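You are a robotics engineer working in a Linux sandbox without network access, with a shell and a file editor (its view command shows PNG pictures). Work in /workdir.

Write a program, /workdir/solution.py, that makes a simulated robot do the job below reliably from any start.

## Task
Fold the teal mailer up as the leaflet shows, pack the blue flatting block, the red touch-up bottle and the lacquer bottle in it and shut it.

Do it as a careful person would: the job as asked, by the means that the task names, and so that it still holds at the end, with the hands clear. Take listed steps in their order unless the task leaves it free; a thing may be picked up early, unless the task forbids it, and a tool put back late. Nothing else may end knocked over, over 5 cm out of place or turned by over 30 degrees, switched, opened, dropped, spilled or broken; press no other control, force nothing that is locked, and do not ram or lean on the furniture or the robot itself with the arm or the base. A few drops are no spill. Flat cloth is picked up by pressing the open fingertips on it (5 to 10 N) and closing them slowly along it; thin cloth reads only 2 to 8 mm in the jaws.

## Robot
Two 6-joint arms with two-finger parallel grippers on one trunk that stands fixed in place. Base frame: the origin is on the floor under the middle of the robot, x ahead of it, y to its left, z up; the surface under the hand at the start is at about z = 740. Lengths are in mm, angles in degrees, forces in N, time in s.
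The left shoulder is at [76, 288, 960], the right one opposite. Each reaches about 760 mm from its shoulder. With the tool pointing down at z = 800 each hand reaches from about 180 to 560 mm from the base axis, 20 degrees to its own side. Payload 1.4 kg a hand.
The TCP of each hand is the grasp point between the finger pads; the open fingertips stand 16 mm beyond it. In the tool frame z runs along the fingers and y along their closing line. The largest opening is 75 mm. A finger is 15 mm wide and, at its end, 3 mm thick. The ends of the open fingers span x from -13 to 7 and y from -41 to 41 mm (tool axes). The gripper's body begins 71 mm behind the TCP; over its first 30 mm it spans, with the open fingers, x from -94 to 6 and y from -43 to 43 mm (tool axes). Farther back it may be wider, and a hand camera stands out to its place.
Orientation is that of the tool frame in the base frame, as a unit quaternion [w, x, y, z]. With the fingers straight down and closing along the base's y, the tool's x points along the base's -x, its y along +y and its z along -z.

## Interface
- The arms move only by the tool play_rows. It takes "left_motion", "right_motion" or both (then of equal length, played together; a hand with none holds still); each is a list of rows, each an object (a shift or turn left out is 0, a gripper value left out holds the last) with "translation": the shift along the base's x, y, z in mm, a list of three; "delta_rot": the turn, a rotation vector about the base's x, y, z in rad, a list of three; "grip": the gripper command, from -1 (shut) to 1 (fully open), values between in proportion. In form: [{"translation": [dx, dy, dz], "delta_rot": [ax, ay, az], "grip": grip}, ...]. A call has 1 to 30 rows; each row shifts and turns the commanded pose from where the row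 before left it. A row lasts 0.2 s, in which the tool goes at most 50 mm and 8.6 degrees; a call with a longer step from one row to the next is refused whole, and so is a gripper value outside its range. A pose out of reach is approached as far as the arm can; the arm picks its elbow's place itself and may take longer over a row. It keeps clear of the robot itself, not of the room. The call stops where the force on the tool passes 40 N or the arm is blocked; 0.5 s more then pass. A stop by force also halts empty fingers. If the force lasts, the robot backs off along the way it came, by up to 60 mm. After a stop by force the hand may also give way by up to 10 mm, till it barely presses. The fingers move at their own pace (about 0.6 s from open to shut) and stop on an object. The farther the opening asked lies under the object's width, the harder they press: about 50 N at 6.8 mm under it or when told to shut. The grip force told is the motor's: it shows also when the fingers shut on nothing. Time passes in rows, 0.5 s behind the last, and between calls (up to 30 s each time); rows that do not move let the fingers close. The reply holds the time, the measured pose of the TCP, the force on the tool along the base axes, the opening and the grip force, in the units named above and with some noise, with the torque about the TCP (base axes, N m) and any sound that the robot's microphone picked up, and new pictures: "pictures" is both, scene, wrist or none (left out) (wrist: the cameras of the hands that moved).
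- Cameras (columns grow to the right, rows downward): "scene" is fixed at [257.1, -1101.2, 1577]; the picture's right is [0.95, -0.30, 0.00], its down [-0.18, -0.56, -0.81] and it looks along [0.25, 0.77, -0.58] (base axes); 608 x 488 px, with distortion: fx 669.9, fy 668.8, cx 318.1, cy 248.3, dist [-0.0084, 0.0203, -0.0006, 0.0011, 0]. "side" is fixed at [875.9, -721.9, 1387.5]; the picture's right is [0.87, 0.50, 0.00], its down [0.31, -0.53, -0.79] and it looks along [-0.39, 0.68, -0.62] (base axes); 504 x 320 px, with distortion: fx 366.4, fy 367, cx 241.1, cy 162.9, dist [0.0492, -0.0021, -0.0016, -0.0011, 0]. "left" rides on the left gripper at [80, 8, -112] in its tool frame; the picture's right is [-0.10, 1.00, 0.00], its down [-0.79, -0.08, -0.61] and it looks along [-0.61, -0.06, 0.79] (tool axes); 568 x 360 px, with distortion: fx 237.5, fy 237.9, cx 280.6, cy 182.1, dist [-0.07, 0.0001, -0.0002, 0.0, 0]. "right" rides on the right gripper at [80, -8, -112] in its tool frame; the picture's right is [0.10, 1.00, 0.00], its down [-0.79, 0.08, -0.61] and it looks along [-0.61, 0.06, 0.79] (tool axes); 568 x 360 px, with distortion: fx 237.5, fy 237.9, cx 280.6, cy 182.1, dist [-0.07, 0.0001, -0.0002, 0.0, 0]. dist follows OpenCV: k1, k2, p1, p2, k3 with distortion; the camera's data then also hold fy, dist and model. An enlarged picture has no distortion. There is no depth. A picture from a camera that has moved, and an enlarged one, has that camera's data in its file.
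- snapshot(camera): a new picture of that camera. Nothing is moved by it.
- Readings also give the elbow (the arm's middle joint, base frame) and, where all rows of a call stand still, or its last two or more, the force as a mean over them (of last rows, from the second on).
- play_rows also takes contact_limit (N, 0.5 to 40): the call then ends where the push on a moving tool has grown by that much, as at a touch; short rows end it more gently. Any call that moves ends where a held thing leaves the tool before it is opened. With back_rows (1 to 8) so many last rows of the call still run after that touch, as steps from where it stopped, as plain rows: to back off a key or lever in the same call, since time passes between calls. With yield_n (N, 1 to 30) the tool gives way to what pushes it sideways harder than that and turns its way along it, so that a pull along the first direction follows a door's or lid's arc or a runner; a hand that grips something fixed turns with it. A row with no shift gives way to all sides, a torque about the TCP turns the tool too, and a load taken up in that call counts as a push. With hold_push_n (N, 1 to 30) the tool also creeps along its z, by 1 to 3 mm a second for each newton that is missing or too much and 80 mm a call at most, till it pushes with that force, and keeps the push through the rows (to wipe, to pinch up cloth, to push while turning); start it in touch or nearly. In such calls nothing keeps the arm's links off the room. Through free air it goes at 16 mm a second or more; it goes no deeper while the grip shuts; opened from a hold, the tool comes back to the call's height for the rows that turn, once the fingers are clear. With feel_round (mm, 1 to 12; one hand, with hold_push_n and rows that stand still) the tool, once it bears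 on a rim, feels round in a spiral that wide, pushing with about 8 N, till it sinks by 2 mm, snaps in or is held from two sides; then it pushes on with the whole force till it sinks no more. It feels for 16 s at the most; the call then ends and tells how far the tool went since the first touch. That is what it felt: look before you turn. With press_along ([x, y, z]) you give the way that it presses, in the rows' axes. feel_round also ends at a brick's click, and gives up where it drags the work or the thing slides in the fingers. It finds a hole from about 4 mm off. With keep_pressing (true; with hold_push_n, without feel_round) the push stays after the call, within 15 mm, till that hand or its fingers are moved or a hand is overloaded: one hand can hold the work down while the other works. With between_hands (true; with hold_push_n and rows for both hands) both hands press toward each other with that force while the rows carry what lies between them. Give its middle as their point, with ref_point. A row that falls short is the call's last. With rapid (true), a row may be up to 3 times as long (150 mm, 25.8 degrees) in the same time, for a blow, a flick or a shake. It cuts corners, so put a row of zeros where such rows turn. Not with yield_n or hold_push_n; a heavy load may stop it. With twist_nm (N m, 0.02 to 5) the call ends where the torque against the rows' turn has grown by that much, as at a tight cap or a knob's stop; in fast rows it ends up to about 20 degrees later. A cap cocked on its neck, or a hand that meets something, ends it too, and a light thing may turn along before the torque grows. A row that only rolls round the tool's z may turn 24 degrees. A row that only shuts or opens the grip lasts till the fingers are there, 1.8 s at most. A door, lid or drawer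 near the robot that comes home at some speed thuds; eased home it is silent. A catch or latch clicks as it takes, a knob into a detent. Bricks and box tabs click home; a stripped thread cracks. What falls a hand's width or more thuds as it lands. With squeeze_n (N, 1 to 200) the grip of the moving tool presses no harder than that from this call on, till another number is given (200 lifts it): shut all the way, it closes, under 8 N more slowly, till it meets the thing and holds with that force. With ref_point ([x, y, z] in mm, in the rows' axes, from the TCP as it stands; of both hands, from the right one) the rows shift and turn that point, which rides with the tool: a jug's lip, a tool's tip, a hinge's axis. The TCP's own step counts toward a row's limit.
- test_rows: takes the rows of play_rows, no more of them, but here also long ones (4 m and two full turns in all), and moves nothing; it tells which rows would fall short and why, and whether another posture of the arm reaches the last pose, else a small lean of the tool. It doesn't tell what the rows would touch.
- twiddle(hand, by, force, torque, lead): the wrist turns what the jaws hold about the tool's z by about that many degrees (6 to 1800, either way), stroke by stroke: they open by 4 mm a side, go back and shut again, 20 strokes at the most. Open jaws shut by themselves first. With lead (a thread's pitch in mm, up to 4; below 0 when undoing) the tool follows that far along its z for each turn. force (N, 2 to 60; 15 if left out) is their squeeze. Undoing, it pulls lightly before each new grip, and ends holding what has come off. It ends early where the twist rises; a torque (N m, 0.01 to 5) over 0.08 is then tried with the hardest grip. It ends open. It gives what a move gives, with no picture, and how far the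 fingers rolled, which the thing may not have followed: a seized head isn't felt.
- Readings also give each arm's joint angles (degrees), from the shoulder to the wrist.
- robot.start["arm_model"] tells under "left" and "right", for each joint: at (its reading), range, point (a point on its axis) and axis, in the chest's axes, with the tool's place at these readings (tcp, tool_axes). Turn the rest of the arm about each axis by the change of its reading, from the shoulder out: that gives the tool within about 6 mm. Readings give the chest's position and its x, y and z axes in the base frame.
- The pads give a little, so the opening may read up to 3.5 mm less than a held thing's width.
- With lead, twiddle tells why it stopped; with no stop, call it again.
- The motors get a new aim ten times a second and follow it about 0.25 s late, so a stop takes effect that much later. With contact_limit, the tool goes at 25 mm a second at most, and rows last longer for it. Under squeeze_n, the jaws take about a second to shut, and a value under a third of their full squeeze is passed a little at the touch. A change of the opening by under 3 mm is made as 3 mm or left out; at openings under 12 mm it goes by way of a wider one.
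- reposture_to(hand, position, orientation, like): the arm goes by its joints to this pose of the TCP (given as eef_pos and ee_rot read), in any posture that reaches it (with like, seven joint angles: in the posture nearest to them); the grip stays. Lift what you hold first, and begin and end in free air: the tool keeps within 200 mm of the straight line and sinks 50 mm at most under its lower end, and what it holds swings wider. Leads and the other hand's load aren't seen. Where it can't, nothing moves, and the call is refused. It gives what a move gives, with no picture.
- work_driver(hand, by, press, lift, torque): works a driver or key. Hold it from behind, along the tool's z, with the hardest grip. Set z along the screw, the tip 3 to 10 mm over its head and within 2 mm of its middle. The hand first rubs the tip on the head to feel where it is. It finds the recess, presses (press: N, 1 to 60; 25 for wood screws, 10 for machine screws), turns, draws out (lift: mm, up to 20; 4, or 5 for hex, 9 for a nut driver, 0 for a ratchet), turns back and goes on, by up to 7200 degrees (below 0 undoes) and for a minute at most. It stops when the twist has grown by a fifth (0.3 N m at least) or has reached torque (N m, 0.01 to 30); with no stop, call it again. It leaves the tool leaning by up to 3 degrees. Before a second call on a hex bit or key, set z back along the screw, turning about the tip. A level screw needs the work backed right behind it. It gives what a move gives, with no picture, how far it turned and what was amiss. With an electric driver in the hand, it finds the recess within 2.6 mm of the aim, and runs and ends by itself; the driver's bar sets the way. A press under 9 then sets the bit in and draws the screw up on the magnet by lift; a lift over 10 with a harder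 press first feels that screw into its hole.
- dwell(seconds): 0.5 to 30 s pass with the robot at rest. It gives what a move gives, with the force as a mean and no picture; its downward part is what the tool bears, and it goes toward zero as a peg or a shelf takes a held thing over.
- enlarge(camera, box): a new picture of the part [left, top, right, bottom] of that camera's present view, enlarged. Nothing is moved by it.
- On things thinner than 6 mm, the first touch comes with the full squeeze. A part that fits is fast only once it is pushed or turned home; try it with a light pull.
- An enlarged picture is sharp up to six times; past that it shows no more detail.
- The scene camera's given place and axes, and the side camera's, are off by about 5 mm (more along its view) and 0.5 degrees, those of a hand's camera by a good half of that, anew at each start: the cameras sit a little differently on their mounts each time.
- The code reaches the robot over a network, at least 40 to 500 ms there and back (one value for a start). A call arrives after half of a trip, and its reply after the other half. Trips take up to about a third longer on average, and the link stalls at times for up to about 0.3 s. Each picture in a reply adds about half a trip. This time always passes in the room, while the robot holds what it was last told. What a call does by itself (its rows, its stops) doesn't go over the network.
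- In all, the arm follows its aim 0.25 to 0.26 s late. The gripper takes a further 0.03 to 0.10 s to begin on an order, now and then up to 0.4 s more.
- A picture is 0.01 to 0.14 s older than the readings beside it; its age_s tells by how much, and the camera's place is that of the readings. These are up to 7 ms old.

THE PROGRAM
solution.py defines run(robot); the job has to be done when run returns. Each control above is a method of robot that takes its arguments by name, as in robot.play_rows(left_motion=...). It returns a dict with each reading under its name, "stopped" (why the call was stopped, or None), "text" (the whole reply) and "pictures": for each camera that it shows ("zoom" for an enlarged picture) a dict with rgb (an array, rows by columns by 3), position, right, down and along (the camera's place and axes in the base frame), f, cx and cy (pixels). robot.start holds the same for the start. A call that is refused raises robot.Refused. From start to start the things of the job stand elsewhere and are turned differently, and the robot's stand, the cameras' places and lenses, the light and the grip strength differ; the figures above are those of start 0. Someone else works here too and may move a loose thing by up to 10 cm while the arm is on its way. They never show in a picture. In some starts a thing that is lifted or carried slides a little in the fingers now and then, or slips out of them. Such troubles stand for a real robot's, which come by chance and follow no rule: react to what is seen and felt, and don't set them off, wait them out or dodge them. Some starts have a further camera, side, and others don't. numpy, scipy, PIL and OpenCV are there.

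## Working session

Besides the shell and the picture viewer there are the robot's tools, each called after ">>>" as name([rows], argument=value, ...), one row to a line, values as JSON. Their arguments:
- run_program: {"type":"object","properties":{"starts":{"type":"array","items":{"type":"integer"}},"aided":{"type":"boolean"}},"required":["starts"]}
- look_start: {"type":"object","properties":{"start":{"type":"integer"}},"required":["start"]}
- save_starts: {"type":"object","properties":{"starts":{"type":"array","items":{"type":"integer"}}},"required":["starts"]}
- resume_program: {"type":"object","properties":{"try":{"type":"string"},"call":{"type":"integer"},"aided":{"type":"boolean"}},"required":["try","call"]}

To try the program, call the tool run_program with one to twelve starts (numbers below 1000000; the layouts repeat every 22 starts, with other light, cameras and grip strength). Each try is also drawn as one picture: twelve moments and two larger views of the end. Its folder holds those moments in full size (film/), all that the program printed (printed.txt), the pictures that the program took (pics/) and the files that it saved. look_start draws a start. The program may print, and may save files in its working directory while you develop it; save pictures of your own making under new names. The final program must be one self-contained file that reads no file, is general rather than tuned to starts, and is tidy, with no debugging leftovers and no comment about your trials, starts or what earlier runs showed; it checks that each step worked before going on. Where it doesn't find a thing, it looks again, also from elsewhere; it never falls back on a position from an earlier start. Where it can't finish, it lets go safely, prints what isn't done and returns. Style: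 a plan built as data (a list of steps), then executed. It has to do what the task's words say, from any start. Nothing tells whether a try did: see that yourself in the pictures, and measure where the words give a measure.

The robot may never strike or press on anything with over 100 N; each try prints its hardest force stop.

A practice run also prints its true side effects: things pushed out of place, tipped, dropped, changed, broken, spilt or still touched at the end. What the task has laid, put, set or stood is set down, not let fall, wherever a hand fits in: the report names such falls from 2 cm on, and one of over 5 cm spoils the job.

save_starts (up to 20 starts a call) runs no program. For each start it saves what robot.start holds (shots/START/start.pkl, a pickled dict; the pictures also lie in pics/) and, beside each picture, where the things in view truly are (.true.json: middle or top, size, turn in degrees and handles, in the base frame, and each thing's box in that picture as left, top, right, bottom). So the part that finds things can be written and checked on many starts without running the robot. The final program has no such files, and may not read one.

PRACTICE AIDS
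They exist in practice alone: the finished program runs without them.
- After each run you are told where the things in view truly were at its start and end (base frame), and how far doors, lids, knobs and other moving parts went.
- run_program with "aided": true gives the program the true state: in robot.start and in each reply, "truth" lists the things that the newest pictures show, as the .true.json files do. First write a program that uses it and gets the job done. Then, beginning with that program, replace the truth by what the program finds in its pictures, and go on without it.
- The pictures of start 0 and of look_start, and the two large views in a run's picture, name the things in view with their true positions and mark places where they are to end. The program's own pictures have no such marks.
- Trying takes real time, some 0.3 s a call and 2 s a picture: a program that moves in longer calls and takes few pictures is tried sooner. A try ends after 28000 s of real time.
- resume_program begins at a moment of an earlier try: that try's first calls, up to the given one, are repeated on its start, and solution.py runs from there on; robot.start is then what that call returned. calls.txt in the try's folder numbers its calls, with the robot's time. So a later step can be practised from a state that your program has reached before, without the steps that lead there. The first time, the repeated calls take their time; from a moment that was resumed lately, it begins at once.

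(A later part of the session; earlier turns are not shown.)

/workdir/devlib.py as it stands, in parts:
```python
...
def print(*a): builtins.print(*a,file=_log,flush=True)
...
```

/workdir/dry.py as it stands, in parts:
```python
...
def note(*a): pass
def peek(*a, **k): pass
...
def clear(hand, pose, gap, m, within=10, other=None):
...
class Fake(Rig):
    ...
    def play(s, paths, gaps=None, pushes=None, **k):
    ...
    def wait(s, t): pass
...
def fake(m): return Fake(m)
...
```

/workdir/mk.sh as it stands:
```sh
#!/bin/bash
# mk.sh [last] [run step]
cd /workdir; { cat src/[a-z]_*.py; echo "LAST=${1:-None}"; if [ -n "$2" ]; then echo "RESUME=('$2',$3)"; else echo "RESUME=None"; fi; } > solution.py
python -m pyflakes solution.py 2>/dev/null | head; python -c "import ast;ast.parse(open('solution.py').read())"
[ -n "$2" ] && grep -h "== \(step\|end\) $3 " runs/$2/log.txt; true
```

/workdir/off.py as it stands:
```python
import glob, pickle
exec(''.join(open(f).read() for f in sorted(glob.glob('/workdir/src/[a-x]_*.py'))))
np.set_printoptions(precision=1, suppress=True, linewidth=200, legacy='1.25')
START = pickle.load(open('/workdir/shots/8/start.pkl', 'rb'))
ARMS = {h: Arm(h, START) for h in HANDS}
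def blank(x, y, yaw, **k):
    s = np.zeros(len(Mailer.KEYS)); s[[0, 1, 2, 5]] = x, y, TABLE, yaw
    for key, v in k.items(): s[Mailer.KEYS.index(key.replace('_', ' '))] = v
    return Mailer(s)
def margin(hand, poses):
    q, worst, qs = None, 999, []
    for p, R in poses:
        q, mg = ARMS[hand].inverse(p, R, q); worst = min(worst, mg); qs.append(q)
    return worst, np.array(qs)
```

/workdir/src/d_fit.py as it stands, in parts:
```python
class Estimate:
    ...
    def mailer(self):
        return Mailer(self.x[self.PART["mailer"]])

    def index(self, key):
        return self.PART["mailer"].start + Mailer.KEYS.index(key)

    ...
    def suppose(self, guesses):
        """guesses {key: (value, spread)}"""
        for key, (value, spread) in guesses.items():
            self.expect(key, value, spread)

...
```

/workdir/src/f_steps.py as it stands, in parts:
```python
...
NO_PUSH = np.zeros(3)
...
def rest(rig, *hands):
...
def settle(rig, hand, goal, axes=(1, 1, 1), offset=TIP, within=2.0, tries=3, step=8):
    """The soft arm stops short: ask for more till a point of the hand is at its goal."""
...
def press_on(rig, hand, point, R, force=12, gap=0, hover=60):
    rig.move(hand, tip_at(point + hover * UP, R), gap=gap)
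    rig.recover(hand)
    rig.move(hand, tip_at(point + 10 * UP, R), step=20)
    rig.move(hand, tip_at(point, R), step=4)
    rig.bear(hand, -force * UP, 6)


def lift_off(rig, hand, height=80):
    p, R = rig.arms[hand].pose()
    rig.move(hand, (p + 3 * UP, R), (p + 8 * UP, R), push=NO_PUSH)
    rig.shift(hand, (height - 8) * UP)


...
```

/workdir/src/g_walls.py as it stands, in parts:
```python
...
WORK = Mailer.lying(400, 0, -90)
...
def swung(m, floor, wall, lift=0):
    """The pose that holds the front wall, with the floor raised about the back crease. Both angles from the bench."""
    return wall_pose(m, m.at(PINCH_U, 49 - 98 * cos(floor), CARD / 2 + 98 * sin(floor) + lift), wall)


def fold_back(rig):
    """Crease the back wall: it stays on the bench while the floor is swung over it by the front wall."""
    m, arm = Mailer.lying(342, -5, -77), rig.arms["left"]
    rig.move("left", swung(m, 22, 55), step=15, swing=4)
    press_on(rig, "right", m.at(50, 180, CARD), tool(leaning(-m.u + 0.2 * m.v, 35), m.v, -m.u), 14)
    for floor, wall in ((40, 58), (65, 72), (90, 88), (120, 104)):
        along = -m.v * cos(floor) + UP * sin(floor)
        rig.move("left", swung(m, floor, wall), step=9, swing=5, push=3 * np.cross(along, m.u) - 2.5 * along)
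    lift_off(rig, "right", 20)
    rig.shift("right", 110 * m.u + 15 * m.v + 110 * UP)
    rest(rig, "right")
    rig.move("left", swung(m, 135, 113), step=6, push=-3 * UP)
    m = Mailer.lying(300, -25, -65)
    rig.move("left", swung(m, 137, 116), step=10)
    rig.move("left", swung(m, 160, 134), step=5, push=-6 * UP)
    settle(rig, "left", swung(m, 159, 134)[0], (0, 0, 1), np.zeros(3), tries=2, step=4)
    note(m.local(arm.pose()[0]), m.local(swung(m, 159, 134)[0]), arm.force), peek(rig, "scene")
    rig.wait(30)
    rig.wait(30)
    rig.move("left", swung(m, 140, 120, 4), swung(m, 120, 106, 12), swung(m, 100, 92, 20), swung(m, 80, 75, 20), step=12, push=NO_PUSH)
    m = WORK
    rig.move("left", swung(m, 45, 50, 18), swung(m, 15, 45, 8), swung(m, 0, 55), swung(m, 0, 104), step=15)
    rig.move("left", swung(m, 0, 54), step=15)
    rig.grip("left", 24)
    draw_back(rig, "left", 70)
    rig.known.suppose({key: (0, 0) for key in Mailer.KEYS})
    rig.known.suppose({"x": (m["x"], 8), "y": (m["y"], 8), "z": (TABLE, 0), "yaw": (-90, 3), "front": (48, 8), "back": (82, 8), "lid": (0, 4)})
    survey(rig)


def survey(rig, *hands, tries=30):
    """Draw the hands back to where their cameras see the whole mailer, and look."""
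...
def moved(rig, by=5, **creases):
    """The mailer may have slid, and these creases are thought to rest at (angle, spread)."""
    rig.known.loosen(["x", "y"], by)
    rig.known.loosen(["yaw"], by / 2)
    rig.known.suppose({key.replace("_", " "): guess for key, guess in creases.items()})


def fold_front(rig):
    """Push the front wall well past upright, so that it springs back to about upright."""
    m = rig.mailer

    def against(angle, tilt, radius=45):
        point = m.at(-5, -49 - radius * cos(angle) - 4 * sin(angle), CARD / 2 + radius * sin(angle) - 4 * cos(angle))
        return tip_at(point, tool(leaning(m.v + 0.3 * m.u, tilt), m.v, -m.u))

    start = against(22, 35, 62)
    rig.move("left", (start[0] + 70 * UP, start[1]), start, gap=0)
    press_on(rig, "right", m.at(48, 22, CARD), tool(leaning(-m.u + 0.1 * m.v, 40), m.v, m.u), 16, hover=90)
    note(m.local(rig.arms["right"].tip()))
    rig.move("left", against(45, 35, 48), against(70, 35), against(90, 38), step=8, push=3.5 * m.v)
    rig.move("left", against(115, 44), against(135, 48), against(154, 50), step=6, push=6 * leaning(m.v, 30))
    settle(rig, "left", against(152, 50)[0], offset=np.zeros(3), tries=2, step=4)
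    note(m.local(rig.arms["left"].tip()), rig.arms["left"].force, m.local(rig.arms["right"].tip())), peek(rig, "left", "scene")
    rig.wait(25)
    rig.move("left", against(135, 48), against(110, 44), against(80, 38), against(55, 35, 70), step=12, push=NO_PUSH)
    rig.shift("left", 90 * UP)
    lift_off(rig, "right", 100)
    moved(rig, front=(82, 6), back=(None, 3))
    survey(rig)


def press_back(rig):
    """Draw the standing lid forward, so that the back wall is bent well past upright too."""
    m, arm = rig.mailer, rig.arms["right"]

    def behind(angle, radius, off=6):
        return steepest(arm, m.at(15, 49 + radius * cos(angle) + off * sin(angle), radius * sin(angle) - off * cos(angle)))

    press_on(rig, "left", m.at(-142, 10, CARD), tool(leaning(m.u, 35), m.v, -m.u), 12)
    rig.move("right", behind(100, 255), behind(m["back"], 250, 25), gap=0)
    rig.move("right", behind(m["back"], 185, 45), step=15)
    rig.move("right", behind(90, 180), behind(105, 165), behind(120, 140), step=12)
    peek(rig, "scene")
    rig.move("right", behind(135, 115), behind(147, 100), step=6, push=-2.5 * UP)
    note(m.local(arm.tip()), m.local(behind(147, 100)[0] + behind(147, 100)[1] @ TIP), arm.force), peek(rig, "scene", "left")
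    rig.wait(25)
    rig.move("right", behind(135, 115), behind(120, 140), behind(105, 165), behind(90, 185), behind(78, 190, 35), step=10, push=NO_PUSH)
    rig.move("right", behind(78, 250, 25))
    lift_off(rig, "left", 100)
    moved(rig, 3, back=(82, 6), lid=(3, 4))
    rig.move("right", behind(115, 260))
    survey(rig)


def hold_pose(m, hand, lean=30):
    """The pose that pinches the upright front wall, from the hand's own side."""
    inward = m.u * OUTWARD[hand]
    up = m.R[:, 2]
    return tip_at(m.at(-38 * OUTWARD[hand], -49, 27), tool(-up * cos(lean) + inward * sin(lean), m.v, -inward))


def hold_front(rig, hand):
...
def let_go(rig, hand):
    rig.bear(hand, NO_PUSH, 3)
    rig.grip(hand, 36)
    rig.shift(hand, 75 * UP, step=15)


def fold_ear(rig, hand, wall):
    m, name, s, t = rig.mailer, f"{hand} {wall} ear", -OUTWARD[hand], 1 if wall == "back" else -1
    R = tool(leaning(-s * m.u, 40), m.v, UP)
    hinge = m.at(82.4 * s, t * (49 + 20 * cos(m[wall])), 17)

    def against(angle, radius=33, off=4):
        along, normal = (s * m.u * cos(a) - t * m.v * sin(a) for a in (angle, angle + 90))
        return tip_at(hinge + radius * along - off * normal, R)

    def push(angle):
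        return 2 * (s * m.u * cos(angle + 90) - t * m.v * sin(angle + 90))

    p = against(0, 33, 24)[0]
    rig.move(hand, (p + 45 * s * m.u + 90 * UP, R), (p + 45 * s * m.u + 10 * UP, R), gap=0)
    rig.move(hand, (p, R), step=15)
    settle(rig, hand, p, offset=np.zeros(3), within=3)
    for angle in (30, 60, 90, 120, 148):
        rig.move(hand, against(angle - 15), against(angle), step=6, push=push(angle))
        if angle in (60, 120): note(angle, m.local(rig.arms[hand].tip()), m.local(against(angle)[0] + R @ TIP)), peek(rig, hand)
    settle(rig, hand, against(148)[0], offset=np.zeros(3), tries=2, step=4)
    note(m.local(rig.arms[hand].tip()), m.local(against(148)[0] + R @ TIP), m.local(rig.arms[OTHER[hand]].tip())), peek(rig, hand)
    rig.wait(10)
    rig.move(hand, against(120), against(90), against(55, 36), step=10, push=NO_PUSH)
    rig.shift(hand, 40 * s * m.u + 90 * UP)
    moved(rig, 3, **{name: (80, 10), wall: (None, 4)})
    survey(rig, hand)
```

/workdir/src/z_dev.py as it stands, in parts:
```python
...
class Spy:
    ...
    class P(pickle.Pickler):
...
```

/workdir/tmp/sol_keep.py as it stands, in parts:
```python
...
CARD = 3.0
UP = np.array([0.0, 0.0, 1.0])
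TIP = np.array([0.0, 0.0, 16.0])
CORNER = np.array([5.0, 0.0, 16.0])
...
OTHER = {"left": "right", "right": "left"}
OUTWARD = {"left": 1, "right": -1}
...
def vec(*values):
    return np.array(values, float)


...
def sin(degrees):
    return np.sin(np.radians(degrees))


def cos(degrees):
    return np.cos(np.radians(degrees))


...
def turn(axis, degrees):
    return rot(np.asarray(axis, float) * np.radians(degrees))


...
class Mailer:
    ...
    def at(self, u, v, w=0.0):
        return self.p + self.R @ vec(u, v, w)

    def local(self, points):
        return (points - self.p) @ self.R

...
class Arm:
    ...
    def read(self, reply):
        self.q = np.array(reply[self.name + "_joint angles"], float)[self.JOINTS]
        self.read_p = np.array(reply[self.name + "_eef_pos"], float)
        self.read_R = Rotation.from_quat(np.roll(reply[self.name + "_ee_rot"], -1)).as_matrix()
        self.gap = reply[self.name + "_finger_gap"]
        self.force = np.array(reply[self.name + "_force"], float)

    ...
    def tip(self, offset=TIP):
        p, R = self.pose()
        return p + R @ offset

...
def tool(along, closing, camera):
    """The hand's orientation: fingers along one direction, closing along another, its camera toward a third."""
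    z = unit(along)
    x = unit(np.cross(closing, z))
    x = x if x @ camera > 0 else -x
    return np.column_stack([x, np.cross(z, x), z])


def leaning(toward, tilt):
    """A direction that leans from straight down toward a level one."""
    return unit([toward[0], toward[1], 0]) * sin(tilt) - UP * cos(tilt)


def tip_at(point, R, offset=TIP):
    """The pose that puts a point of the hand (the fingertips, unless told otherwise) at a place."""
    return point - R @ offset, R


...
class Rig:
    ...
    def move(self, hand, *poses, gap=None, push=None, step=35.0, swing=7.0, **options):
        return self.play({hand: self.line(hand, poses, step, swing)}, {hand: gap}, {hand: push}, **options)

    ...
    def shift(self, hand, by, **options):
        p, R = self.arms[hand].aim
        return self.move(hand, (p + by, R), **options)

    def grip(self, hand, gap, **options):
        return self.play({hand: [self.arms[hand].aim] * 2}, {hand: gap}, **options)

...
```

```bash
cd /workdir && python - <<'E'
s=open('src/g_walls.py').read()
a=s.index('    for floor, wall in ((40, 58)')
b=s.index('    m = WORK\n')
s=s[:a]+'''    for floor, wall in ((40, 58), (65, 72), (90, 88), (120, 104)):
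        along = -m.v * cos(floor) + UP * sin(floor)
        rig.move("left", swung(m, floor, wall), step=9, swing=5, push=3 * np.cross(along, m.u) - 2.5 * along)
    rig.move("left", swung(m, 100, 92, 2), swung(m, 80, 78, 2), swung(m, 65, 66, 2), step=12, push=NO_PUSH)
    lift_off(rig, "right", 20)
    rig.shift("right", 110 * m.u + 15 * m.v + 110 * UP)
    rest(rig, "right")
'''+s[b:]
s=s.replace('"back": (82, 8)','"back": (55, 8)')
s=s.replace('press_on(rig, "left", m.at(-142, 10, CARD), tool(leaning(m.u, 35), m.v, -m.u), 12)','press_on(rig, "left", m.at(-178, 10, CARD), tool(leaning(m.u, 40), m.v, -m.u), 12)')
open('src/g_walls.py','w').write(s)
E
cat > tmp/t.py <<'E'
exec(open('/workdir/dry.py').read())
VERBOSE=True
rig=fake(blank(415,0,-90,back=55,front=47)); survey(rig); fold_front(rig); press_back(rig)
E
python tmp/t.py
```

```text
survey                   l mg 19 tip[-133.  -83.  167.] 
survey                   r mg 19 tip[133. -83. 167.] 
fold_front               l mg 34 tip[  -5. -108.   21.] rail:HAND=12 fin:HAND=24
fold_front>press_on      r mg 33 tip[48. 22. 93.] 
fold_front>press_on      r mg 54 tip[48. 22. 13.] 
fold_front>press_on      r mg 54 tip[48. 22.  3.] tip:floor=-1 fin:floor=10
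fold_front>press_on      r mg 54 tip[48. 22.  3.] tip:floor=-1 fin:floor=10
fold_front               l mg 50 tip[ -5. -53.  46.] tip:front=-1 fin:front=-1 rail:HAND=42
fold_front               l mg 50 tip[ -5. -10.  25.] fin:HAND=22 rail:HAND=17 tip:HAND=42 fin:front=10 rail:front=6
fold_front               l mg 50 tip[ -5. -92.  57.] tip:HAND=44 fin:HAND=23 rail:HAND=20 fin:front=8
fold_front               l mg 55 tip[ -5. -92. 147.] 
fold_front>lift_off      r mg 54 tip[48. 22. 11.] tip:floor=-1
fold_front>lift_off      r mg 54 tip[ 48.  22. 103.] 
fold_front>survey        l mg 28 tip[-133.  -83.  167.] fin:HAND=36 rail:HAND=31
fold_front>survey        r mg 28 tip[133. -83. 167.] rail:HAND=24
press_back>press_on      l mg 34 tip[-178.   10.   63.] 
press_back>press_on      l mg 36 tip[-178.   10.   13.] 
press_back>press_on      l mg 36 tip[-178.   10.    3.] tip:LI=-1 fin:LI=10
press_back>press_on      l mg 36 tip[-178.   10.    3.] tip:LI=-1 fin:LI=10
press_back               r mg 14 tip[ 15. 213. 190.] 
press_back               r mg 38 tip[ 15. 192. 126.] fin:tuck=-1
press_back               r mg 13 tip[ 15. -16. 124.] fin:tuck=-1 tip:tuck=-1
press_back               r mg 19 tip[ 15. -32.  59.] 
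press_back               r mg 13 tip[ 15. 123. 179.] 
press_back               r mg 22 tip[ 15. 125. 239.] 
press_back>lift_off      l mg 36 tip[-178.   10.   11.] tip:LI=-1
press_back>lift_off      l mg 36 tip[-178.   10.  103.] 
press_back               r mg 19 tip[ 15. -55. 238.] 
press_back>survey        l mg 28 tip[-133.  -83.  167.] 
press_back>survey        r mg 21 tip[133. -83. 167.] 
```

```bash
cd /workdir && python - <<'E'
s=open('src/g_walls.py').read()
s=s.replace('''    rig.move("left", (start[0] + 70 * UP, start[1]), start, gap=0)
    press_on(rig, "right", m.at(48, 22, CARD), tool(leaning(-m.u + 0.1 * m.v, 40), m.v, m.u), 16, hover=90)
''','''    press_on(rig, "right", m.at(50, 24, CARD), tool(leaning(-m.u, 40), m.v, m.u), 16, hover=90)
    rig.move("left", (start[0] + 70 * UP - 30 * m.u, start[1]), start, gap=0)
''').replace('''    rig.shift("left", 90 * UP)
    lift_off(rig, "right", 100)
''','''    rig.shift("left", 90 * UP - 70 * m.u)
    lift_off(rig, "right", 100)
''').replace("against(135, 48), against(154, 50)","against(135, 48), against(148, 50)").replace('''    settle(rig, "left", against(152, 50)[0], offset=np.zeros(3), tries=2, step=4)
''','').replace('''rig.move("right", behind(100, 255), behind(m["back"], 250, 25), gap=0)''','''rig.move("right", behind(100, 255), behind(80, 255), behind(m["back"], 250, 25), gap=0)''').replace('''    rig.move("right", behind(90, 180), behind(105, 165), behind(120, 140), step=12)
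    peek(rig, "scene")
''','''    rig.move("right", behind(72, 185, 25), behind(90, 180), behind(105, 165), behind(120, 140), step=12)
''')
open('src/g_walls.py','w').write(s)
E
cat > tmp/t.py <<'E'
exec(open('/workdir/dry.py').read())
rig=fake(blank(422,0,-90,back=85,front=85)); survey(rig); hold_front(rig,'right'); fold_ear(rig,'left','front'); fold_ear(rig,'left','back'); let_go(rig,'right')
E
python tmp/t.py
```

```text
hold_front               r mg 32 tip[ 38. -52. 102.] fin:HAND=38 rail:HAND=37
hold_front               r mg 58 tip[ 38. -52.  27.] rail:HAND=44
hold_front>pinch         r mg 63 tip[ 38. -49.  27.] tip:front=-1 fin:front=1
hold_front               r mg 63 tip[ 38. -49.  27.] tip:front=-1 fin:front=1
fold_ear                 l mg 20 tip[-113.  -36.   17.] fin:LFE=0 tip:LFE=-1
fold_ear                 l mg 18 tip[-102.  -22.   17.] fin:LFE=3
fold_ear                 l mg 11 tip[-69. -18.  17.] fin:LFE=9
fold_ear                 l mg  8 tip[-57. -28.  17.] fin:LFE=-1 fin:front=3
fold_ear                 l mg 10 tip[-106.  -22.   17.] fin:front=10 fin:LFE=4
fold_ear                 l mg 22 tip[-115.   75.   17.] fin:LBE=9
fold_ear                 l mg 21 tip[-113.   38.   17.] fin:LBE=1 tip:LBE=-1
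fold_ear                 l mg 19 tip[-102.   24.   17.] fin:LBE=5
fold_ear                 l mg 13 tip[-69.  20.  17.] fin:LFE=10 rail:LW=5
fold_ear                 l mg 11 tip[-57.  30.  17.] fin:LBE=0 fin:LW=-1 rail:LW=-1 fin:back=6
fold_ear                 l mg 12 tip[-106.   24.   17.] fin:LBE=6 fin:LW=5 rail:LW=1
let_go                   r mg 63 tip[ 38. -49.  27.] tip:front=-0 fin:front=-0
```

```bash
cd /workdir && python - <<'E'
s=open('src/g_walls.py').read()
a=s.index('def fold_ear(')
s=s[:a]+'''def fold_ear(rig, hand, wall):
    m, name, s, t = rig.mailer, f"{hand} {wall} ear", -OUTWARD[hand], 1 if wall == "back" else -1
    hinge, arm = m.at(82.4 * s, t * (49 + 20 * cos(m[wall])), 15), rig.arms[hand]

    def along(angle):
        return s * m.u * cos(angle) - t * m.v * sin(angle)

    def against(angle, radius=33, off=4):
        R = tool(leaning(-s * m.u + m.v * (wall == "back") * angle / 330, 40), m.v, UP)
        return tip_at(hinge + radius * along(angle) - off * along(angle + 90), R)

    p, R = against(0, 33, 24)
    rig.move(hand, (p + 70 * s * m.u + 110 * UP - 90 * m.v * (wall == "back"), R), (p + 60 * s * m.u + 15 * UP, R), gap=0)
    rig.move(hand, (p, R), step=15)
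    settle(rig, hand, p, offset=np.zeros(3), within=3)
    for angle in (30, 60, 90, 120, 145):
        rig.move(hand, against(angle - 15), against(angle), step=6, push=2 * along(angle + 90))
        if angle in (60, 120): note(angle, m.local(arm.tip()), m.local(against(angle)[0] + against(angle)[1] @ TIP)), peek(rig, hand)
    settle(rig, hand, against(145)[0], offset=np.zeros(3), tries=2, step=4, within=3)
    note(m.local(arm.tip()), m.local(against(145)[0] + against(145)[1] @ TIP), m.local(rig.arms[OTHER[hand]].tip())), peek(rig, hand)
    rig.wait(15)
    rig.move(hand, against(120), against(90), against(55, 36), step=10, push=NO_PUSH)
    rig.shift(hand, 60 * s * m.u + 60 * UP)
    moved(rig, 3, **{name: (80, 10), wall: (None, 4)})
    survey(rig, hand)
'''
open('src/g_walls.py','w').write(s)
E
python tmp/t.py; cat src/y_exp.py | tail -4; ./mk.sh None 043_start8 10
```

```text
hold_front               r mg 32 tip[ 38. -52. 102.] fin:HAND=38 rail:HAND=37
hold_front               r mg 58 tip[ 38. -52.  27.] rail:HAND=44
hold_front>pinch         r mg 63 tip[ 38. -49.  27.] tip:front=-1 fin:front=1
hold_front               r mg 63 tip[ 38. -49.  27.] tip:front=-1 fin:front=1
fold_ear                 l mg 20 tip[-113.  -36.   15.] fin:LFE=0 tip:LFE=-1
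fold_ear                 l mg 18 tip[-102.  -22.   15.] fin:LFE=3
fold_ear                 l mg 11 tip[-69. -18.  15.] fin:LFE=9
fold_ear                 l mg  8 tip[-58. -27.  15.] fin:LFE=-1 fin:front=5
fold_ear                 l mg 10 tip[-106.  -22.   15.] fin:LFE=4
fold_ear                 l mg 22 tip[-115.   75.   15.] fin:LBE=10
fold_ear                 l mg 18 tip[-113.   38.   15.] fin:LBE=1 tip:LBE=-1
fold_ear                 l mg 13 tip[-102.   24.   15.] fin:LBE=7
fold_ear                 l mg  7 tip[-86.  18.  15.] fin:LFE=9
fold_ear                 l mg  2 tip[-69.  20.  15.] fin:LFE=-0
fold_ear                 l mg -1 tip[-58.  29.  15.] fin:LFE=-0 rail:LW=8
fold_ear                 l mg  1 tip[-106.   24.   15.] fin:LFE=1
let_go                   r mg 63 tip[ 38. -49.  27.] tip:front=-0 fin:front=-0
def dev_plan():
    return [(aided_start,), (calibrate, True), (aided_move, 'blue flatting block', 'right', (530, -390)), (aided_move, 'red touch-up bottle', 'left', (480, 400)),
            (trust,), (find_bench_edge,), (turn_blank,), (overhang_front,), (lift_blank,), (take_front,), (fold_back,), (fold_front,), (press_back,),
            (hold_front, "right"), (fold_ear, "left", "front"), (fold_ear, "left", "back"), (let_go, "right")]
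== step 10 fold_back [] call 132
```

>>> resume_program(try="043_start8", call=132, aided=true)

```text
start 8: the program ran to its end; ended at 442 s after 105 calls; force stops 0; side effects: none; picture: runs/047_start8/film.png
truly, at the start (base frame, mm): teal mailer middle [442.0, 18.0, 741.0], turned 162.0 degrees; blue flatting block middle [456.0, -307.0, 750.0], turned -114.0 degrees; teal mailer inside top [440.0, 15.0, 743.0], turned 162.0 degrees; red touch-up bottle middle [403.0, 218.0, 760.0], turned 129.0 degrees; lacquer bottle middle [560.0, 326.0, 760.0], turned -149.0 degrees; teal mailer right lid wing middle [298.0, -103.0, 741.0], turned to 0.0 degrees (shut 90.0, open 0.0); teal mailer right back ear middle [318.0, -25.0, 741.0], turned to 0.0 degrees (shut 90.0, open 0.0); teal mailer right front ear middle [368.0, 127.0, 741.0], turned to -0.0 degrees (shut 90.0, open 0.0); teal mailer lid middle [391.0, -135.0, 741.0], turned to -0.0 degrees (shut 90.0, open 0.0); teal mailer back wall middle [416.0, -59.0, 741.0], turned to -0.0 degrees (shut 90.0, open 0.0); teal mailer tuck flap middle [367.0, -207.0, 741.0], turned to -0.0 degrees (shut 90.0, open 0.0); teal mailer right wall top middle [295.0, 67.0, 741.0], turned to -0.0 degrees (shut 90.0, open 0.0); teal mailer right outer wall middle [329.0, 56.0, 741.0], turned to -0.0 degrees (shut 90.0, open 0.0); teal mailer right inner wall middle [262.0, 78.0, 741.0], turned to -0.0 degrees (shut 90.0, open 0.0); teal mailer front wall middle [467.0, 95.0, 741.0], turned to 0.0 degrees (shut 90.0, open 0.0); teal mailer left lid wing middle [484.0, -165.0, 741.0], turned to 0.0 degrees (shut 90.0, open 0.0)
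truly, at the end (base frame, mm): teal mailer middle [415.0, -1.0, 741.0], turned -93.0 degrees; blue flatting block middle [541.0, -392.0, 750.0], turned -115.0 degrees; teal mailer inside top [419.0, -1.0, 743.0], turned -93.0 degrees; red touch-up bottle middle [478.0, 411.0, 760.0], turned 129.0 degrees; lacquer bottle middle [560.0, 326.0, 760.0], turned -149.0 degrees; teal mailer front wall middle [361.0, 2.0, 773.0], turned to 82.0 degrees (shut 90.0, open 0.0); teal mailer right front ear middle [355.0, -101.0, 772.0], turned to -1.2 degrees (shut 90.0, open 0.0); teal mailer right outer wall middle [408.0, -119.0, 743.0], turned to 2.5 degrees (shut 90.0, open 0.0); teal mailer lid middle [498.0, -5.0, 848.0], turned to 2.9 degrees (shut 90.0, open 0.0); teal mailer back wall middle [474.0, -4.0, 772.0], turned to 70.7 degrees (shut 90.0, open 0.0); teal mailer right lid wing middle [493.0, -103.0, 848.0], turned to 0.5 degrees (shut 90.0, open 0.0); teal mailer right back ear middle [468.0, -108.0, 771.0], turned to -1.3 degrees (shut 90.0, open 0.0); teal mailer left front ear middle [387.0, 84.0, 775.0], turned to 87.6 degrees (shut 90.0, open 0.0); teal mailer right wall top middle [406.0, -155.0, 744.0], turned to -0.4 degrees (shut 90.0, open 0.0); teal mailer left back ear middle [458.0, 82.0, 778.0], turned to 83.7 degrees (shut 90.0, open 0.0); teal mailer tuck flap middle [519.0, -6.0, 922.0], turned to 1.1 degrees (shut 90.0, open 0.0)
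truly, parts that move: teal mailer right lid wing turns from 90 (shut) to 0 (open) degrees: 0 at the start, 0 to 0.6 on the way, 0.5 at the end; teal mailer right back ear turns from 90 (shut) to 0 (open) degrees: 0 at the start, -1.4 to 0.9 on the way, -1.3 at the end; teal mailer right front ear turns from 90 (shut) to 0 (open) degrees: -0 at the start, -5.8 to 0.5 on the way, -1.2 at the end; teal mailer lid turns from 90 (shut) to 0 (open) degrees: -0 at the start, -0 to 16.2 on the way, 2.9 at the end; teal mailer back wall turns from 90 (shut) to 0 (open) degrees: -0 at the start, -0 to 139.5 on the way, 70.7 at the end; teal mailer tuck flap turns from 90 (shut) to 0 (open) degrees: -0 at the start, -0 to 1.5 on the way, 1.1 at the end; teal mailer right wall top turns from 90 (shut) to 0 (open) degrees: -0 at the start, -0.5 to -0 on the way, -0.4 at the end; teal mailer right outer wall turns from 90 (shut) to 0 (open) degrees: -0 at the start, -0 to 3.3 on the way, 2.5 at the end
```

```bash
cd /workdir && ./lg
```

```text
--- 047_start8
== step 10 fold_back [] call 132
look 154 [0.58 0.51 0.49] [404.7 -2.6 740. 0. 0. -89.6] front=48 back=45 | true [415.0, 2.0, 741.0] y-89.0 t0 front=48 RO=3
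== step 11 fold_front [] call 154
[52.5 20.3 2.5]
[ -9. -23.7 25. ] [-7.5 1.6 8.7] [53.5 21.6 2.3]
peek 163 [419.0, 2.0, 741.0] y-91.0 t0 back=44 front=138 LFE=-6 lid=2 RFE=-6 RO=3
look 172 [0.48 0.39 0.42] [410. -3.6 740. 0. -0. -92.3] front=95 back=45 | true [421.0, 1.0, 741.0] y-91.0 t0 front=82 RO=3
== step 12 press_back [] call 172
[ 16.6 -33.5 63.5] [ 15. -31.6 59.5] [0.3 1.7 3.1]
peek 182 [414.0, 2.0, 741.0] y-93.0 t0 back=138 front=82 LBE=-4 lid=13
look 192 [0.51 0.29 0.23] [403.6 -2.6 740. -0. -0. -94.1] front=95 back=83 lid=2 | true [414.0, 2.0, 741.0] y-93.0 t0 front=82 RO=2
== step 13 hold_front [right] call 192
pinch 2.1
== step 14 fold_ear [left front] call 197
60 [-102.5 -23.3 17.3] [-102.4 -22.4 15. ]
peek 203 [416.0, 0.0, 741.0] y-93.0 t0 back=79 front=90 LFE=55 RO=2
120 [-69. -19.6 17.5] [-69.4 -18.4 15. ]
peek 206 [416.0, 0.0, 741.0] y-93.0 t0 back=79 front=90 LFE=118 RO=2
[-57.7 -30. 15. ] [-57.7 -26.8 15. ] [ 41.6 -52.2 23.8]
peek 209 [416.0, 0.0, 741.0] y-93.0 t0 back=79 front=90 LFE=148 RO=2
look 215 [0.44 0.22] [404.7 -3.1 740. -0. -0. -94.1] front=88 back=83 lid=2 LFE=85 | true [415.0, -1.0, 741.0] y-93.0 t0 back=79 front=90 LFE=88 lid=3 RO=2
== step 15 fold_ear [left back] call 215
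60 [-102.9 23.9 14.1] [-102.4 24.9 15. ]
peek 221 [415.0, -1.0, 742.0] y-93.0 t0 back=85 front=90 LBE=54 LFE=88 RO=2
120 [-70.1 23.6 15.9] [-69.4 20.9 15. ]
peek 224 [415.0, -1.0, 741.0] y-93.0 t0 back=76 front=90 LBE=116 LFE=88 RO=2
[-56.8 31.4 17.4] [-57.7 29.3 15. ] [ 41.7 -53.9 23.8]
peek 228 [415.0, -1.0, 741.0] y-93.0 t0 back=71 front=90 LBE=143 LFE=88 lid=3 RO=2
look 234 [0.46 0.29] [404. -3.7 740. 0. -0. -93.9] front=88 back=73 lid=2 LFE=85 LBE=83 | true [415.0, -1.0, 741.0] y-93.0 t0 back=71 front=90 LBE=84 LFE=88 lid=3 RO=2
== step 16 let_go [right] call 234
== end 17 call 237
```

```bash
cd /workdir
cat > src/h_sides.py <<'E'
def right_back(rig, hand):
    """Nudge the back wall upright by the lid's wing."""
    m, out = rig.mailer, -OUTWARD[hand] * rig.mailer.u
    R = tool(leaning(-out + 0.2 * m.v, 50), m.v, UP)

    def at(u, v):
        return tip_at(m.at(0, v, 118) + u * out, R)

    rig.move(hand, at(175, 0), at(165, 105), at(112, 105), gap=0)
    rig.move(hand, at(112, 42), step=10)
    peek(rig, hand)
    rig.move(hand, at(112, 75), step=6)
    rig.move(hand, at(175, 75), at(215, 0))
    moved(rig, 1, back=(85, 4))


def close_side(rig, hand):
    """Raise the outer wall, then roll the inner wall down over the ears till its tab is in the floor."""
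    m, arm, holder = rig.mailer, rig.arms[hand], OTHER[hand]
    inward = OUTWARD[hand] * m.u
    foot = m.at(0, -8) - 87.2 * inward

    def upper_tip(across, height, lean, gap):
        R = turn(np.cross(inward, UP), lean) @ tool(leaning(m.v, 28), m.u, -m.v)
        return tip_at(foot + across * inward + height * UP, R, CORNER + vec(0, np.sign(R[:, 1] @ inward) * gap / 2, 0))

    level = rig.arms[holder].aim
    roll, pivot = turn(np.cross(UP, inward), 7), m.p + 86 * inward
    rig.move(hand, upper_tip(-165, 90, 45, 0), upper_tip(-155, 25, 56, 0), gap=0)
    rig.move(holder, (pivot + roll @ (level[0] - pivot), roll @ level[1]), push=NO_PUSH, step=4, swing=2)
    rig.move(hand, upper_tip(-150, 9, 56, 0), step=6)
    settle(rig, hand, foot - 150 * inward + 9 * UP, offset=CORNER, within=3)
    rig.move(hand, upper_tip(-114, 9, 56, 0), upper_tip(-105, 32, 56, 0), step=8)
    peek(rig, hand, "scene")
    rig.move(holder, level, push=-10 * UP, step=3, swing=2)
    rig.move(hand, *[upper_tip(-102 * cos(angle) - 3, 102 * sin(angle), 56, 0) for angle in range(30, 91, 15)], step=12)
    peek(rig, hand, "scene")
    stages = [(-3, 100, 56, 0), (-3, 99, 56, 25), (-2, 98, 56, 50), (17, 96, 54, 50), (31, 86, 50, 49), (38, 70, 36, 46),
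              (36, 53, 20, 38), (26, 38, 10, 26), (12, 26, 0, 12)]
    for first, last in ((0, 4), (4, 6), (6, 8)):
        steps = np.vstack([np.linspace(a, b, 6)[1:] for a, b in zip(stages[first:last], stages[first + 1:])])
        rig.play({hand: [upper_tip(*step) for step in steps]}, {hand: steps[:, 3]})
        note(m.local(arm.tip(CORNER)), arm.gap), peek(rig, holder, "scene")
    rig.grip(hand, 0)
    note(arm.gap), peek(rig, holder, "scene")
    rig.grip(hand, 30)
    peek(rig, holder)
    rig.shift(hand, 75 * UP - 25 * m.v, step=15)
    moved(rig, 3, **{f"{hand} {name}": (90, 3) for name in ("outer", "top", "inner", "front ear", "back ear")}, back=(87, 4))
    survey(rig, hand)


E
python - <<'E'
s=open('/workdir/src/y_exp.py').read()
s=s.replace('''(let_go, "right")]''','''(let_go, "right"),
            (survey,), (hold_front, "left"), (fold_ear, "right", "front"), (fold_ear, "right", "back"), (right_back, "right"), (close_side, "right"), (let_go, "left"),
            (survey,), (hold_front, "right"), (close_side, "left"), (let_go, "right"), (survey,)]''')
open('/workdir/src/y_exp.py','w').write(s)
s=open('/workdir/src/g_walls.py').read()
s=s.replace('''        if angle in (60, 120): note(angle, m.local(arm.tip()), m.local(against(angle)[0] + against(angle)[1] @ TIP)), peek(rig, hand)
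''','')
s=s.replace('''        R = tool(leaning(-s * m.u + m.v * (wall == "back") * angle / 330, 40), m.v, UP)''','''        R = tool(leaning(-s * m.u + m.v * (wall == "back") * angle / 450, 40), m.v, UP)''')
s=s.replace("def hold_pose(m, hand, lean=30)","def hold_pose(m, hand, lean=35)").replace("m.at(-38 * OUTWARD[hand], -49, 27)","m.at(-42 * OUTWARD[hand], -49, 29)")
open('/workdir/src/g_walls.py','w').write(s)
E
cat > tmp/t.py <<'E'
exec(open('/workdir/dry.py').read())
rig=fake(blank(405,0,-92,back=85,front=85,left_front_ear=88,left_back_ear=85)); survey(rig); hold_front(rig,'left'); fold_ear(rig,'right','front'); fold_ear(rig,'right','back'); VERBOSE=True; right_back(rig,'right')
rig.known.suppose({'right outer':(90,1),'right top':(90,1),'right inner':(90,1)}); close_side(rig,'right')
E
python tmp/t.py
```

```text
hold_front               l mg 55 tip[-42. -52.  29.] fin:LFE=6
hold_front>pinch         l mg 56 tip[-42. -49.  29.] tip:front=-0 fin:front=1 fin:LFE=6
hold_front               l mg 56 tip[-42. -49.  29.] tip:front=-0 fin:front=1 fin:LFE=6
fold_ear                 r mg 15 tip[113. -36.  15.] fin:RFE=0 tip:RFE=-1
fold_ear                 r mg 14 tip[102. -22.  15.] fin:RFE=3
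fold_ear                 r mg  7 tip[ 69. -18.  15.] fin:RFE=9
fold_ear                 r mg  4 tip[ 58. -27.  15.] fin:RFE=-1 fin:front=5
fold_ear                 r mg  6 tip[106. -22.  15.] fin:RFE=4
fold_ear                 r mg 20 tip[115.  75.  15.] fin:RBE=10
fold_ear                 r mg 16 tip[113.  38.  15.] fin:RBE=1 tip:RBE=-1
fold_ear                 r mg 12 tip[102.  24.  15.] fin:RBE=7
fold_ear                 r mg  6 tip[86. 18. 15.] 
fold_ear                 r mg  1 tip[69. 20. 15.] fin:RFE=2 rail:RW=9
fold_ear                 r mg -2 tip[58. 29. 15.] fin:RFE=3 rail:RW=2
fold_ear                 r mg -0 tip[106.  24.  15.] fin:RFE=4 rail:RW=5
right_back               r mg 11 tip[112. 105. 118.] 
right_back               r mg 10 tip[112.  42. 118.] fin:RW=0 tip:RW=-1
right_back               r mg 10 tip[112.  75. 118.] fin:RW=-1 tip:RW=-1
right_back               r mg 17 tip[215.   0. 118.] 
close_side               r mg 31 tip[244.  -4.  26.] 
close_side               l mg 51 tip[-46. -49.  34.] tip:front=-0 fin:front=-0 fin:LFE=-0
close_side               r mg 32 tip[239.  -4.  10.] 
close_side               r mg 32 tip[194.  -4.  33.] 
close_side               l mg 53 tip[-42. -49.  29.] tip:front=-0 fin:front=-0 fin:LFE=1
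close_side               r mg 30 tip[ 92.  -4. 103.] 
close_side               r mg 30 tip[74. -4. 69.] tip:RFE=-1 tip:RO=0
close_side               r mg 34 tip[70. -4. 49.] tip:RFE=-1 tip:RO=-1 fin:RFE=3 fin:RO=5 fin:RT=9
close_side               r mg 48 tip[81. -4. 28.] tip:RFE=-1 tip:RO=-0 fin:RFE=-1 fin:RO=-0 fin:RT=0 fin:RBE=3 fin:RI=2
close_side               r mg 59 tip[81. -4. 28.] tip:RFE=-1 tip:RO=-1 tip:RI=-0 fin:RFE=-1 fin:RBE=2 fin:RO=2 fin:RT=-1 fin:RI=-0
close_side               r mg 59 tip[81. -4. 28.] fin:RFE=5 fin:RBE=6 fin:RO=9 fin:RT=9
close_side               r mg 59 tip[ 81. -29. 103.] fin:RFE=7 fin:RO=9 fin:RT=9
close_side>survey        r mg 28 tip[137. -78. 167.] 
```

```bash
cd /workdir && python - <<'E'
s=open('/workdir/src/g_walls.py').read()
s=s.replace('''angle / 450, 40), m.v, UP)''','''angle / 400, 40), m.v, UP) @ turn(UP, 22 * s)''')
s=s.replace("def hold_pose(m, hand, lean=35)","def hold_pose(m, hand, lean=30)").replace("m.at(-42 * OUTWARD[hand], -49, 29)","m.at(-40 * OUTWARD[hand], -49, 29)")
open('/workdir/src/g_walls.py','w').write(s)
s=open('/workdir/src/h_sides.py').read()
s=s.replace("50), m.v, UP)","50), m.v, UP) @ turn(UP, -30 * OUTWARD[hand])")
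open('/workdir/src/h_sides.py','w').write(s)
E
python tmp/t.py | head -24
```

```text
hold_front               l mg 33 tip[-40. -52. 104.] fin:HAND=42 rail:HAND=41
hold_front>pinch         l mg 60 tip[-40. -49.  29.] tip:front=-0 fin:front=1
hold_front               l mg 60 tip[-40. -49.  29.] tip:front=-0 fin:front=1
fold_ear                 r mg 10 tip[175. -73.  30.] 
fold_ear                 r mg -8 tip[115. -73.  15.] 
fold_ear                 r mg -8 tip[113. -36.  15.] fin:RFE=-0 tip:RFE=-1
fold_ear                 r mg -9 tip[102. -22.  15.] fin:RFE=3
fold_ear                 r mg-12 tip[ 86. -16.  15.] fin:RFE=7
fold_ear                 r mg-16 tip[ 69. -18.  15.] fin:RFE=-1
fold_ear                 r mg-19 tip[ 58. -27.  15.] fin:RFE=-1 fin:front=4
fold_ear                 r mg-18 tip[106. -22.  15.] fin:RFE=-1
fold_ear                 r mg -3 tip[166. -22.  75.] 
fold_ear                 r mg  8 tip[175.  75.  30.] 
fold_ear                 r mg -3 tip[115.  75.  15.] 
fold_ear                 r mg -7 tip[113.  38.  15.] fin:RBE=-1 tip:RBE=-1
fold_ear                 r mg-12 tip[102.  24.  15.] fin:RBE=6
fold_ear                 r mg-18 tip[86. 18. 15.] 
fold_ear                 r mg-23 tip[69. 20. 15.] fin:RFE=2
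fold_ear                 r mg-26 tip[58. 29. 15.] fin:RFE=1
fold_ear                 r mg-25 tip[106.  24.  15.] fin:RFE=2
fold_ear                 r mg -7 tip[166.  24.  75.] 
right_back               r mg-61 tip[112. 105. 118.] 
right_back               r mg-22 tip[112.  42. 118.] tip:RW=-1 fin:RW=-1
right_back               r mg-22 tip[112.  75. 118.] fin:RW=-1 tip:RW=-1
```

```bash
cd /workdir && sed -i 's/turn(UP, 22 \* s)/turn(UP, -22 * s)/' src/g_walls.py && sed -i 's/turn(UP, -30 \* OUTWARD\[hand\])/turn(UP, 30 * OUTWARD[hand])/' src/h_sides.py && python tmp/t.py | head -18
```

```text
hold_front               l mg 33 tip[-40. -52. 104.] fin:HAND=42 rail:HAND=41
hold_front>pinch         l mg 60 tip[-40. -49.  29.] tip:front=-0 fin:front=1
hold_front               l mg 60 tip[-40. -49.  29.] tip:front=-0 fin:front=1
fold_ear                 r mg 37 tip[113. -36.  15.] fin:RFE=-1 tip:RFE=-1
fold_ear                 r mg 36 tip[102. -22.  15.] fin:RFE=3
fold_ear                 r mg 30 tip[ 69. -18.  15.] fin:RFE=9
fold_ear                 r mg 27 tip[ 58. -27.  15.] fin:RFE=-1 fin:front=5
fold_ear                 r mg 28 tip[106. -22.  15.] fin:RFE=4
fold_ear                 r mg 42 tip[115.  75.  15.] fin:RBE=10
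fold_ear                 r mg 38 tip[113.  38.  15.] fin:RBE=-1 tip:RBE=-1
fold_ear                 r mg 33 tip[102.  24.  15.] fin:RBE=5
fold_ear                 r mg 23 tip[69. 20. 15.] fin:RFE=2 fin:RBE=8 rail:RW=10
fold_ear                 r mg 20 tip[58. 29. 15.] fin:RFE=1 fin:RBE=-1 rail:RW=2 fin:back=9
fold_ear                 r mg 21 tip[106.  24.  15.] fin:RFE=2 fin:RBE=3 rail:RW=6
right_back               r mg 27 tip[112. 105. 118.] 
right_back               r mg 40 tip[112.  42. 118.] fin:RW=-1 tip:RW=-1
right_back               r mg 40 tip[112.  75. 118.] tip:RW=-1 fin:RW=-1
right_back               r mg 38 tip[215.   0. 118.] 
```

```bash
cd /workdir && cat > tmp/t2.py <<'E'
exec(open('/workdir/dry.py').read())
m=blank(405,0,-92,back=80,front=90,left_front_ear=88,left_back_ear=85,right_front_ear=88,right_back_ear=143)
for lean in (40,46):
 for yaw in (0,0.18,0.36):
  for roll in (-22,-10,0):
    R = tool(leaning(-m.u + m.v*yaw, lean), m.v, UP) @ turn(UP, roll); P=tip_at(m.at(58,31,15),R)
    print(lean,yaw,roll,m.local(P[0]+R@vec(80,0,-112)).round(),round(margin('right',[P])[0]),{k:round(v) for k,v in clear('right',P,0,m,10).items()})
print(margin('right',[P])[1])
E
python tmp/t2.py
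```

```text
40 0 -22 [ 83.   1. 161.] 30 {'tip:RBE': -1, 'fin:back': 4, 'fin:RBE': 2, 'fin:RW': 6, 'rail:RW': -1}
40 0 -10 [ 80.  17. 164.] 18 {'tip:RBE': -1, 'fin:back': 8, 'fin:RBE': 1, 'fin:RW': 7, 'rail:RW': -1}
40 0 0 [ 79.  31. 164.] 8 {'tip:RBE': -1, 'fin:RBE': 1, 'fin:RW': 6, 'rail:RW': -1}
40 0.18 -22 [ 80. -13. 158.] 25 {'tip:RBE': -1, 'fin:back': 7, 'fin:RBE': 4, 'rail:RW': -1}
40 0.18 -10 [ 77.   3. 162.] 12 {'tip:RBE': -1, 'fin:RBE': 3, 'rail:RW': 0}
40 0.18 0 [ 77.  16. 164.] 2 {'tip:RBE': -1, 'fin:RBE': 2, 'rail:RW': -1}
40 0.36 -22 [ 73. -26. 154.] 20 {'tip:RBE': -1, 'fin:back': 9, 'fin:RFE': 7, 'fin:RBE': 5, 'rail:RW': 6}
40 0.36 -10 [ 72. -10. 159.] 8 {'tip:RBE': -1, 'fin:RFE': 8, 'fin:RBE': 4, 'rail:RW': 9}
40 0.36 0 [ 73.   3. 163.] -3 {'tip:RBE': -1, 'fin:RFE': 8, 'fin:RBE': 4, 'rail:RW': 9}
46 0 -22 [ 99.   1. 157.] 30 {'tip:RBE': -1, 'fin:floor': 8, 'fin:back': 4, 'fin:RBE': 3, 'fin:RW': 9, 'fin:RO': 8, 'fin:RT': 7, 'fin:RI': 3, 'fin:table': 6, 'rail:RW': -1, 'rail:RI': -1, 'rail:table': 1}
46 0 -10 [ 95.  17. 161.] 18 {'tip:RBE': -1, 'fin:floor': 9, 'fin:back': 8, 'fin:RBE': 2, 'fin:RW': 9, 'fin:RO': 8, 'fin:RT': 7, 'fin:RI': 3, 'fin:table': 6, 'rail:RW': 1, 'rail:RI': 0, 'rail:table': 3}
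46 0 0 [ 95.  31. 161.] 8 {'tip:RBE': -1, 'fin:floor': 9, 'fin:RBE': 2, 'fin:RO': 9, 'fin:RT': 9, 'fin:RI': 5, 'fin:table': 8, 'rail:RW': 7, 'rail:RI': 5, 'rail:table': 8}
46 0.18 -22 [ 94. -15. 154.] 23 {'tip:RBE': -1, 'fin:floor': 9, 'fin:back': 7, 'fin:RBE': 5, 'fin:RO': 9, 'fin:RT': 8, 'fin:RI': 5, 'fin:table': 8, 'rail:RW': 3, 'rail:RI': -1, 'rail:table': 1}
46 0.18 -10 [ 92.   1. 159.] 11 {'tip:RBE': -1, 'fin:floor': 8, 'fin:RBE': 4, 'fin:RO': 8, 'fin:RT': 7, 'fin:RI': 3, 'fin:table': 6, 'rail:RW': 2, 'rail:RI': -1, 'rail:table': 2}
46 0.18 0 [ 93.  15. 161.] 1 {'tip:RBE': -1, 'fin:floor': 9, 'fin:RBE': 4, 'fin:RO': 8, 'fin:RT': 7, 'fin:RI': 3, 'fin:table': 6, 'rail:RW': 7, 'rail:RI': 2, 'rail:table': 5}
46 0.36 -22 [ 86. -29. 150.] 18 {'tip:RBE': -1, 'fin:floor': 9, 'fin:back': 10, 'fin:RFE': 8, 'fin:RBE': 7, 'fin:RO': 9, 'fin:RI': 7, 'rail:RI': 0, 'rail:table': 3}
46 0.36 -10 [ 86. -14. 156.] 5 {'tip:RBE': -1, 'fin:floor': 8, 'fin:RFE': 7, 'fin:RBE': 6, 'fin:RO': 8, 'fin:RT': 7, 'fin:RI': 3, 'fin:table': 6, 'rail:RI': -1, 'rail:table': 1}
46 0.36 0 [ 87.  -0. 160.] -5 {'tip:RBE': -1, 'fin:floor': 9, 'fin:RFE': 7, 'fin:RBE': 6, 'fin:RO': 7, 'fin:RT': 6, 'fin:RI': 2, 'fin:table': 5, 'rail:RI': -1, 'rail:table': 2}
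[[ 15.2  44.4 128.  -24.3  54.9 123.2]]
```

```bash
cd /workdir && sed -i 's#angle / 400, 40)#angle / 450, 40)#' src/g_walls.py && ./mk.sh 24 047_start8 17
```

```text
== end 17 call 237
```

>>> resume_program(try="047_start8", call=237, aided=true)

```text
start 8: the program ran to its end; ended at 578 s after 77 calls; force stops 0; side effects: kit box front is still touched; picture: runs/048_start8/film.png
truly, at the start (base frame, mm): teal mailer middle [442.0, 18.0, 741.0], turned 162.0 degrees; blue flatting block middle [456.0, -307.0, 750.0], turned -114.0 degrees; teal mailer inside top [440.0, 15.0, 743.0], turned 162.0 degrees; red touch-up bottle middle [403.0, 218.0, 760.0], turned 129.0 degrees; lacquer bottle middle [560.0, 326.0, 760.0], turned -149.0 degrees; teal mailer right lid wing middle [298.0, -103.0, 741.0], turned to 0.0 degrees (shut 90.0, open 0.0); teal mailer right back ear middle [318.0, -25.0, 741.0], turned to 0.0 degrees (shut 90.0, open 0.0); teal mailer right front ear middle [368.0, 127.0, 741.0], turned to -0.0 degrees (shut 90.0, open 0.0); teal mailer lid middle [391.0, -135.0, 741.0], turned to -0.0 degrees (shut 90.0, open 0.0); teal mailer back wall middle [416.0, -59.0, 741.0], turned to -0.0 degrees (shut 90.0, open 0.0); teal mailer tuck flap middle [367.0, -207.0, 741.0], turned to -0.0 degrees (shut 90.0, open 0.0); teal mailer right wall top middle [295.0, 67.0, 741.0], turned to -0.0 degrees (shut 90.0, open 0.0); teal mailer right outer wall middle [329.0, 56.0, 741.0], turned to -0.0 degrees (shut 90.0, open 0.0); teal mailer right inner wall middle [262.0, 78.0, 741.0], turned to -0.0 degrees (shut 90.0, open 0.0); teal mailer front wall middle [467.0, 95.0, 741.0], turned to 0.0 degrees (shut 90.0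, open 0.0); teal mailer left lid wing middle [484.0, -165.0, 741.0], turned to 0.0 degrees (shut 90.0, open 0.0)
truly, at the end (base frame, mm): teal mailer middle [414.0, 4.0, 741.0], turned -93.0 degrees; blue flatting block middle [541.0, -392.0, 750.0], turned -115.0 degrees; teal mailer inside top [418.0, 4.0, 743.0], turned -93.0 degrees; red touch-up bottle middle [478.0, 411.0, 760.0], turned 129.0 degrees; lacquer bottle middle [560.0, 326.0, 760.0], turned -149.0 degrees; teal mailer left front ear middle [391.0, 88.0, 772.0], turned to 87.5 degrees (shut 90.0, open 0.0); teal mailer front wall middle [365.0, 6.0, 774.0], turned to 90.2 degrees (shut 90.0, open 0.0); teal mailer left back ear middle [451.0, 87.0, 775.0], turned to 83.6 degrees (shut 90.0, open 0.0); teal mailer left outer wall middle [420.0, 122.0, 742.0], turned to 0.6 degrees (shut 90.0, open 0.0); teal mailer back wall middle [468.0, 1.0, 774.0], turned to 81.2 degrees (shut 90.0, open 0.0); teal mailer left wall top middle [422.0, 158.0, 742.0], turned to -0.2 degrees (shut 90.0, open 0.0); teal mailer right inner wall middle [409.0, -96.0, 818.0], turned to 40.1 degrees (shut 90.0, open 0.0); teal mailer right front ear middle [382.0, -78.0, 772.0], turned to 86.6 degrees (shut 90.0, open 0.0); teal mailer left lid wing middle [483.0, 99.0, 852.0], turned to 0.9 degrees (shut 90.0, open 0.0); teal mailer lid middle [479.0, 0.0, 853.0], turned to 2.0 degrees (shut 90.0, open 0.0); teal mailer right wall top middle [408.0, -122.0, 796.0], turned to 50.8 degrees (shut 90.0, open 0.0)
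truly, parts that move: teal mailer right lid wing turns from 90 (shut) to 0 (open) degrees: 0 at the start, 0 to 12.8 on the way, 1.4 at the end; teal mailer right back ear turns from 90 (shut) to 0 (open) degrees: 0 at the start, -1.4 to 156.7 on the way, 88.1 at the end; teal mailer right front ear turns from 90 (shut) to 0 (open) degrees: -0 at the start, -5.8 to 157.7 on the way, 86.6 at the end; teal mailer lid turns from 90 (shut) to 0 (open) degrees: -0 at the start, -0 to 16.2 on the way, 2 at the end; teal mailer back wall turns from 90 (shut) to 0 (open) degrees: -0 at the start, -0 to 139.5 on the way, 81.2 at the end; teal mailer tuck flap turns from 90 (shut) to 0 (open) degrees: -0 at the start, -1.5 to 1.5 on the way, -1.5 at the end; teal mailer right wall top turns from 90 (shut) to 0 (open) degrees: -0 at the start, -0.8 to 89.1 on the way, 50.8 at the end; teal mailer right outer wall turns from 90 (shut) to 0 (open) degrees: -0 at the start, -0 to 90.4 on the way, 54.4 at the end
```

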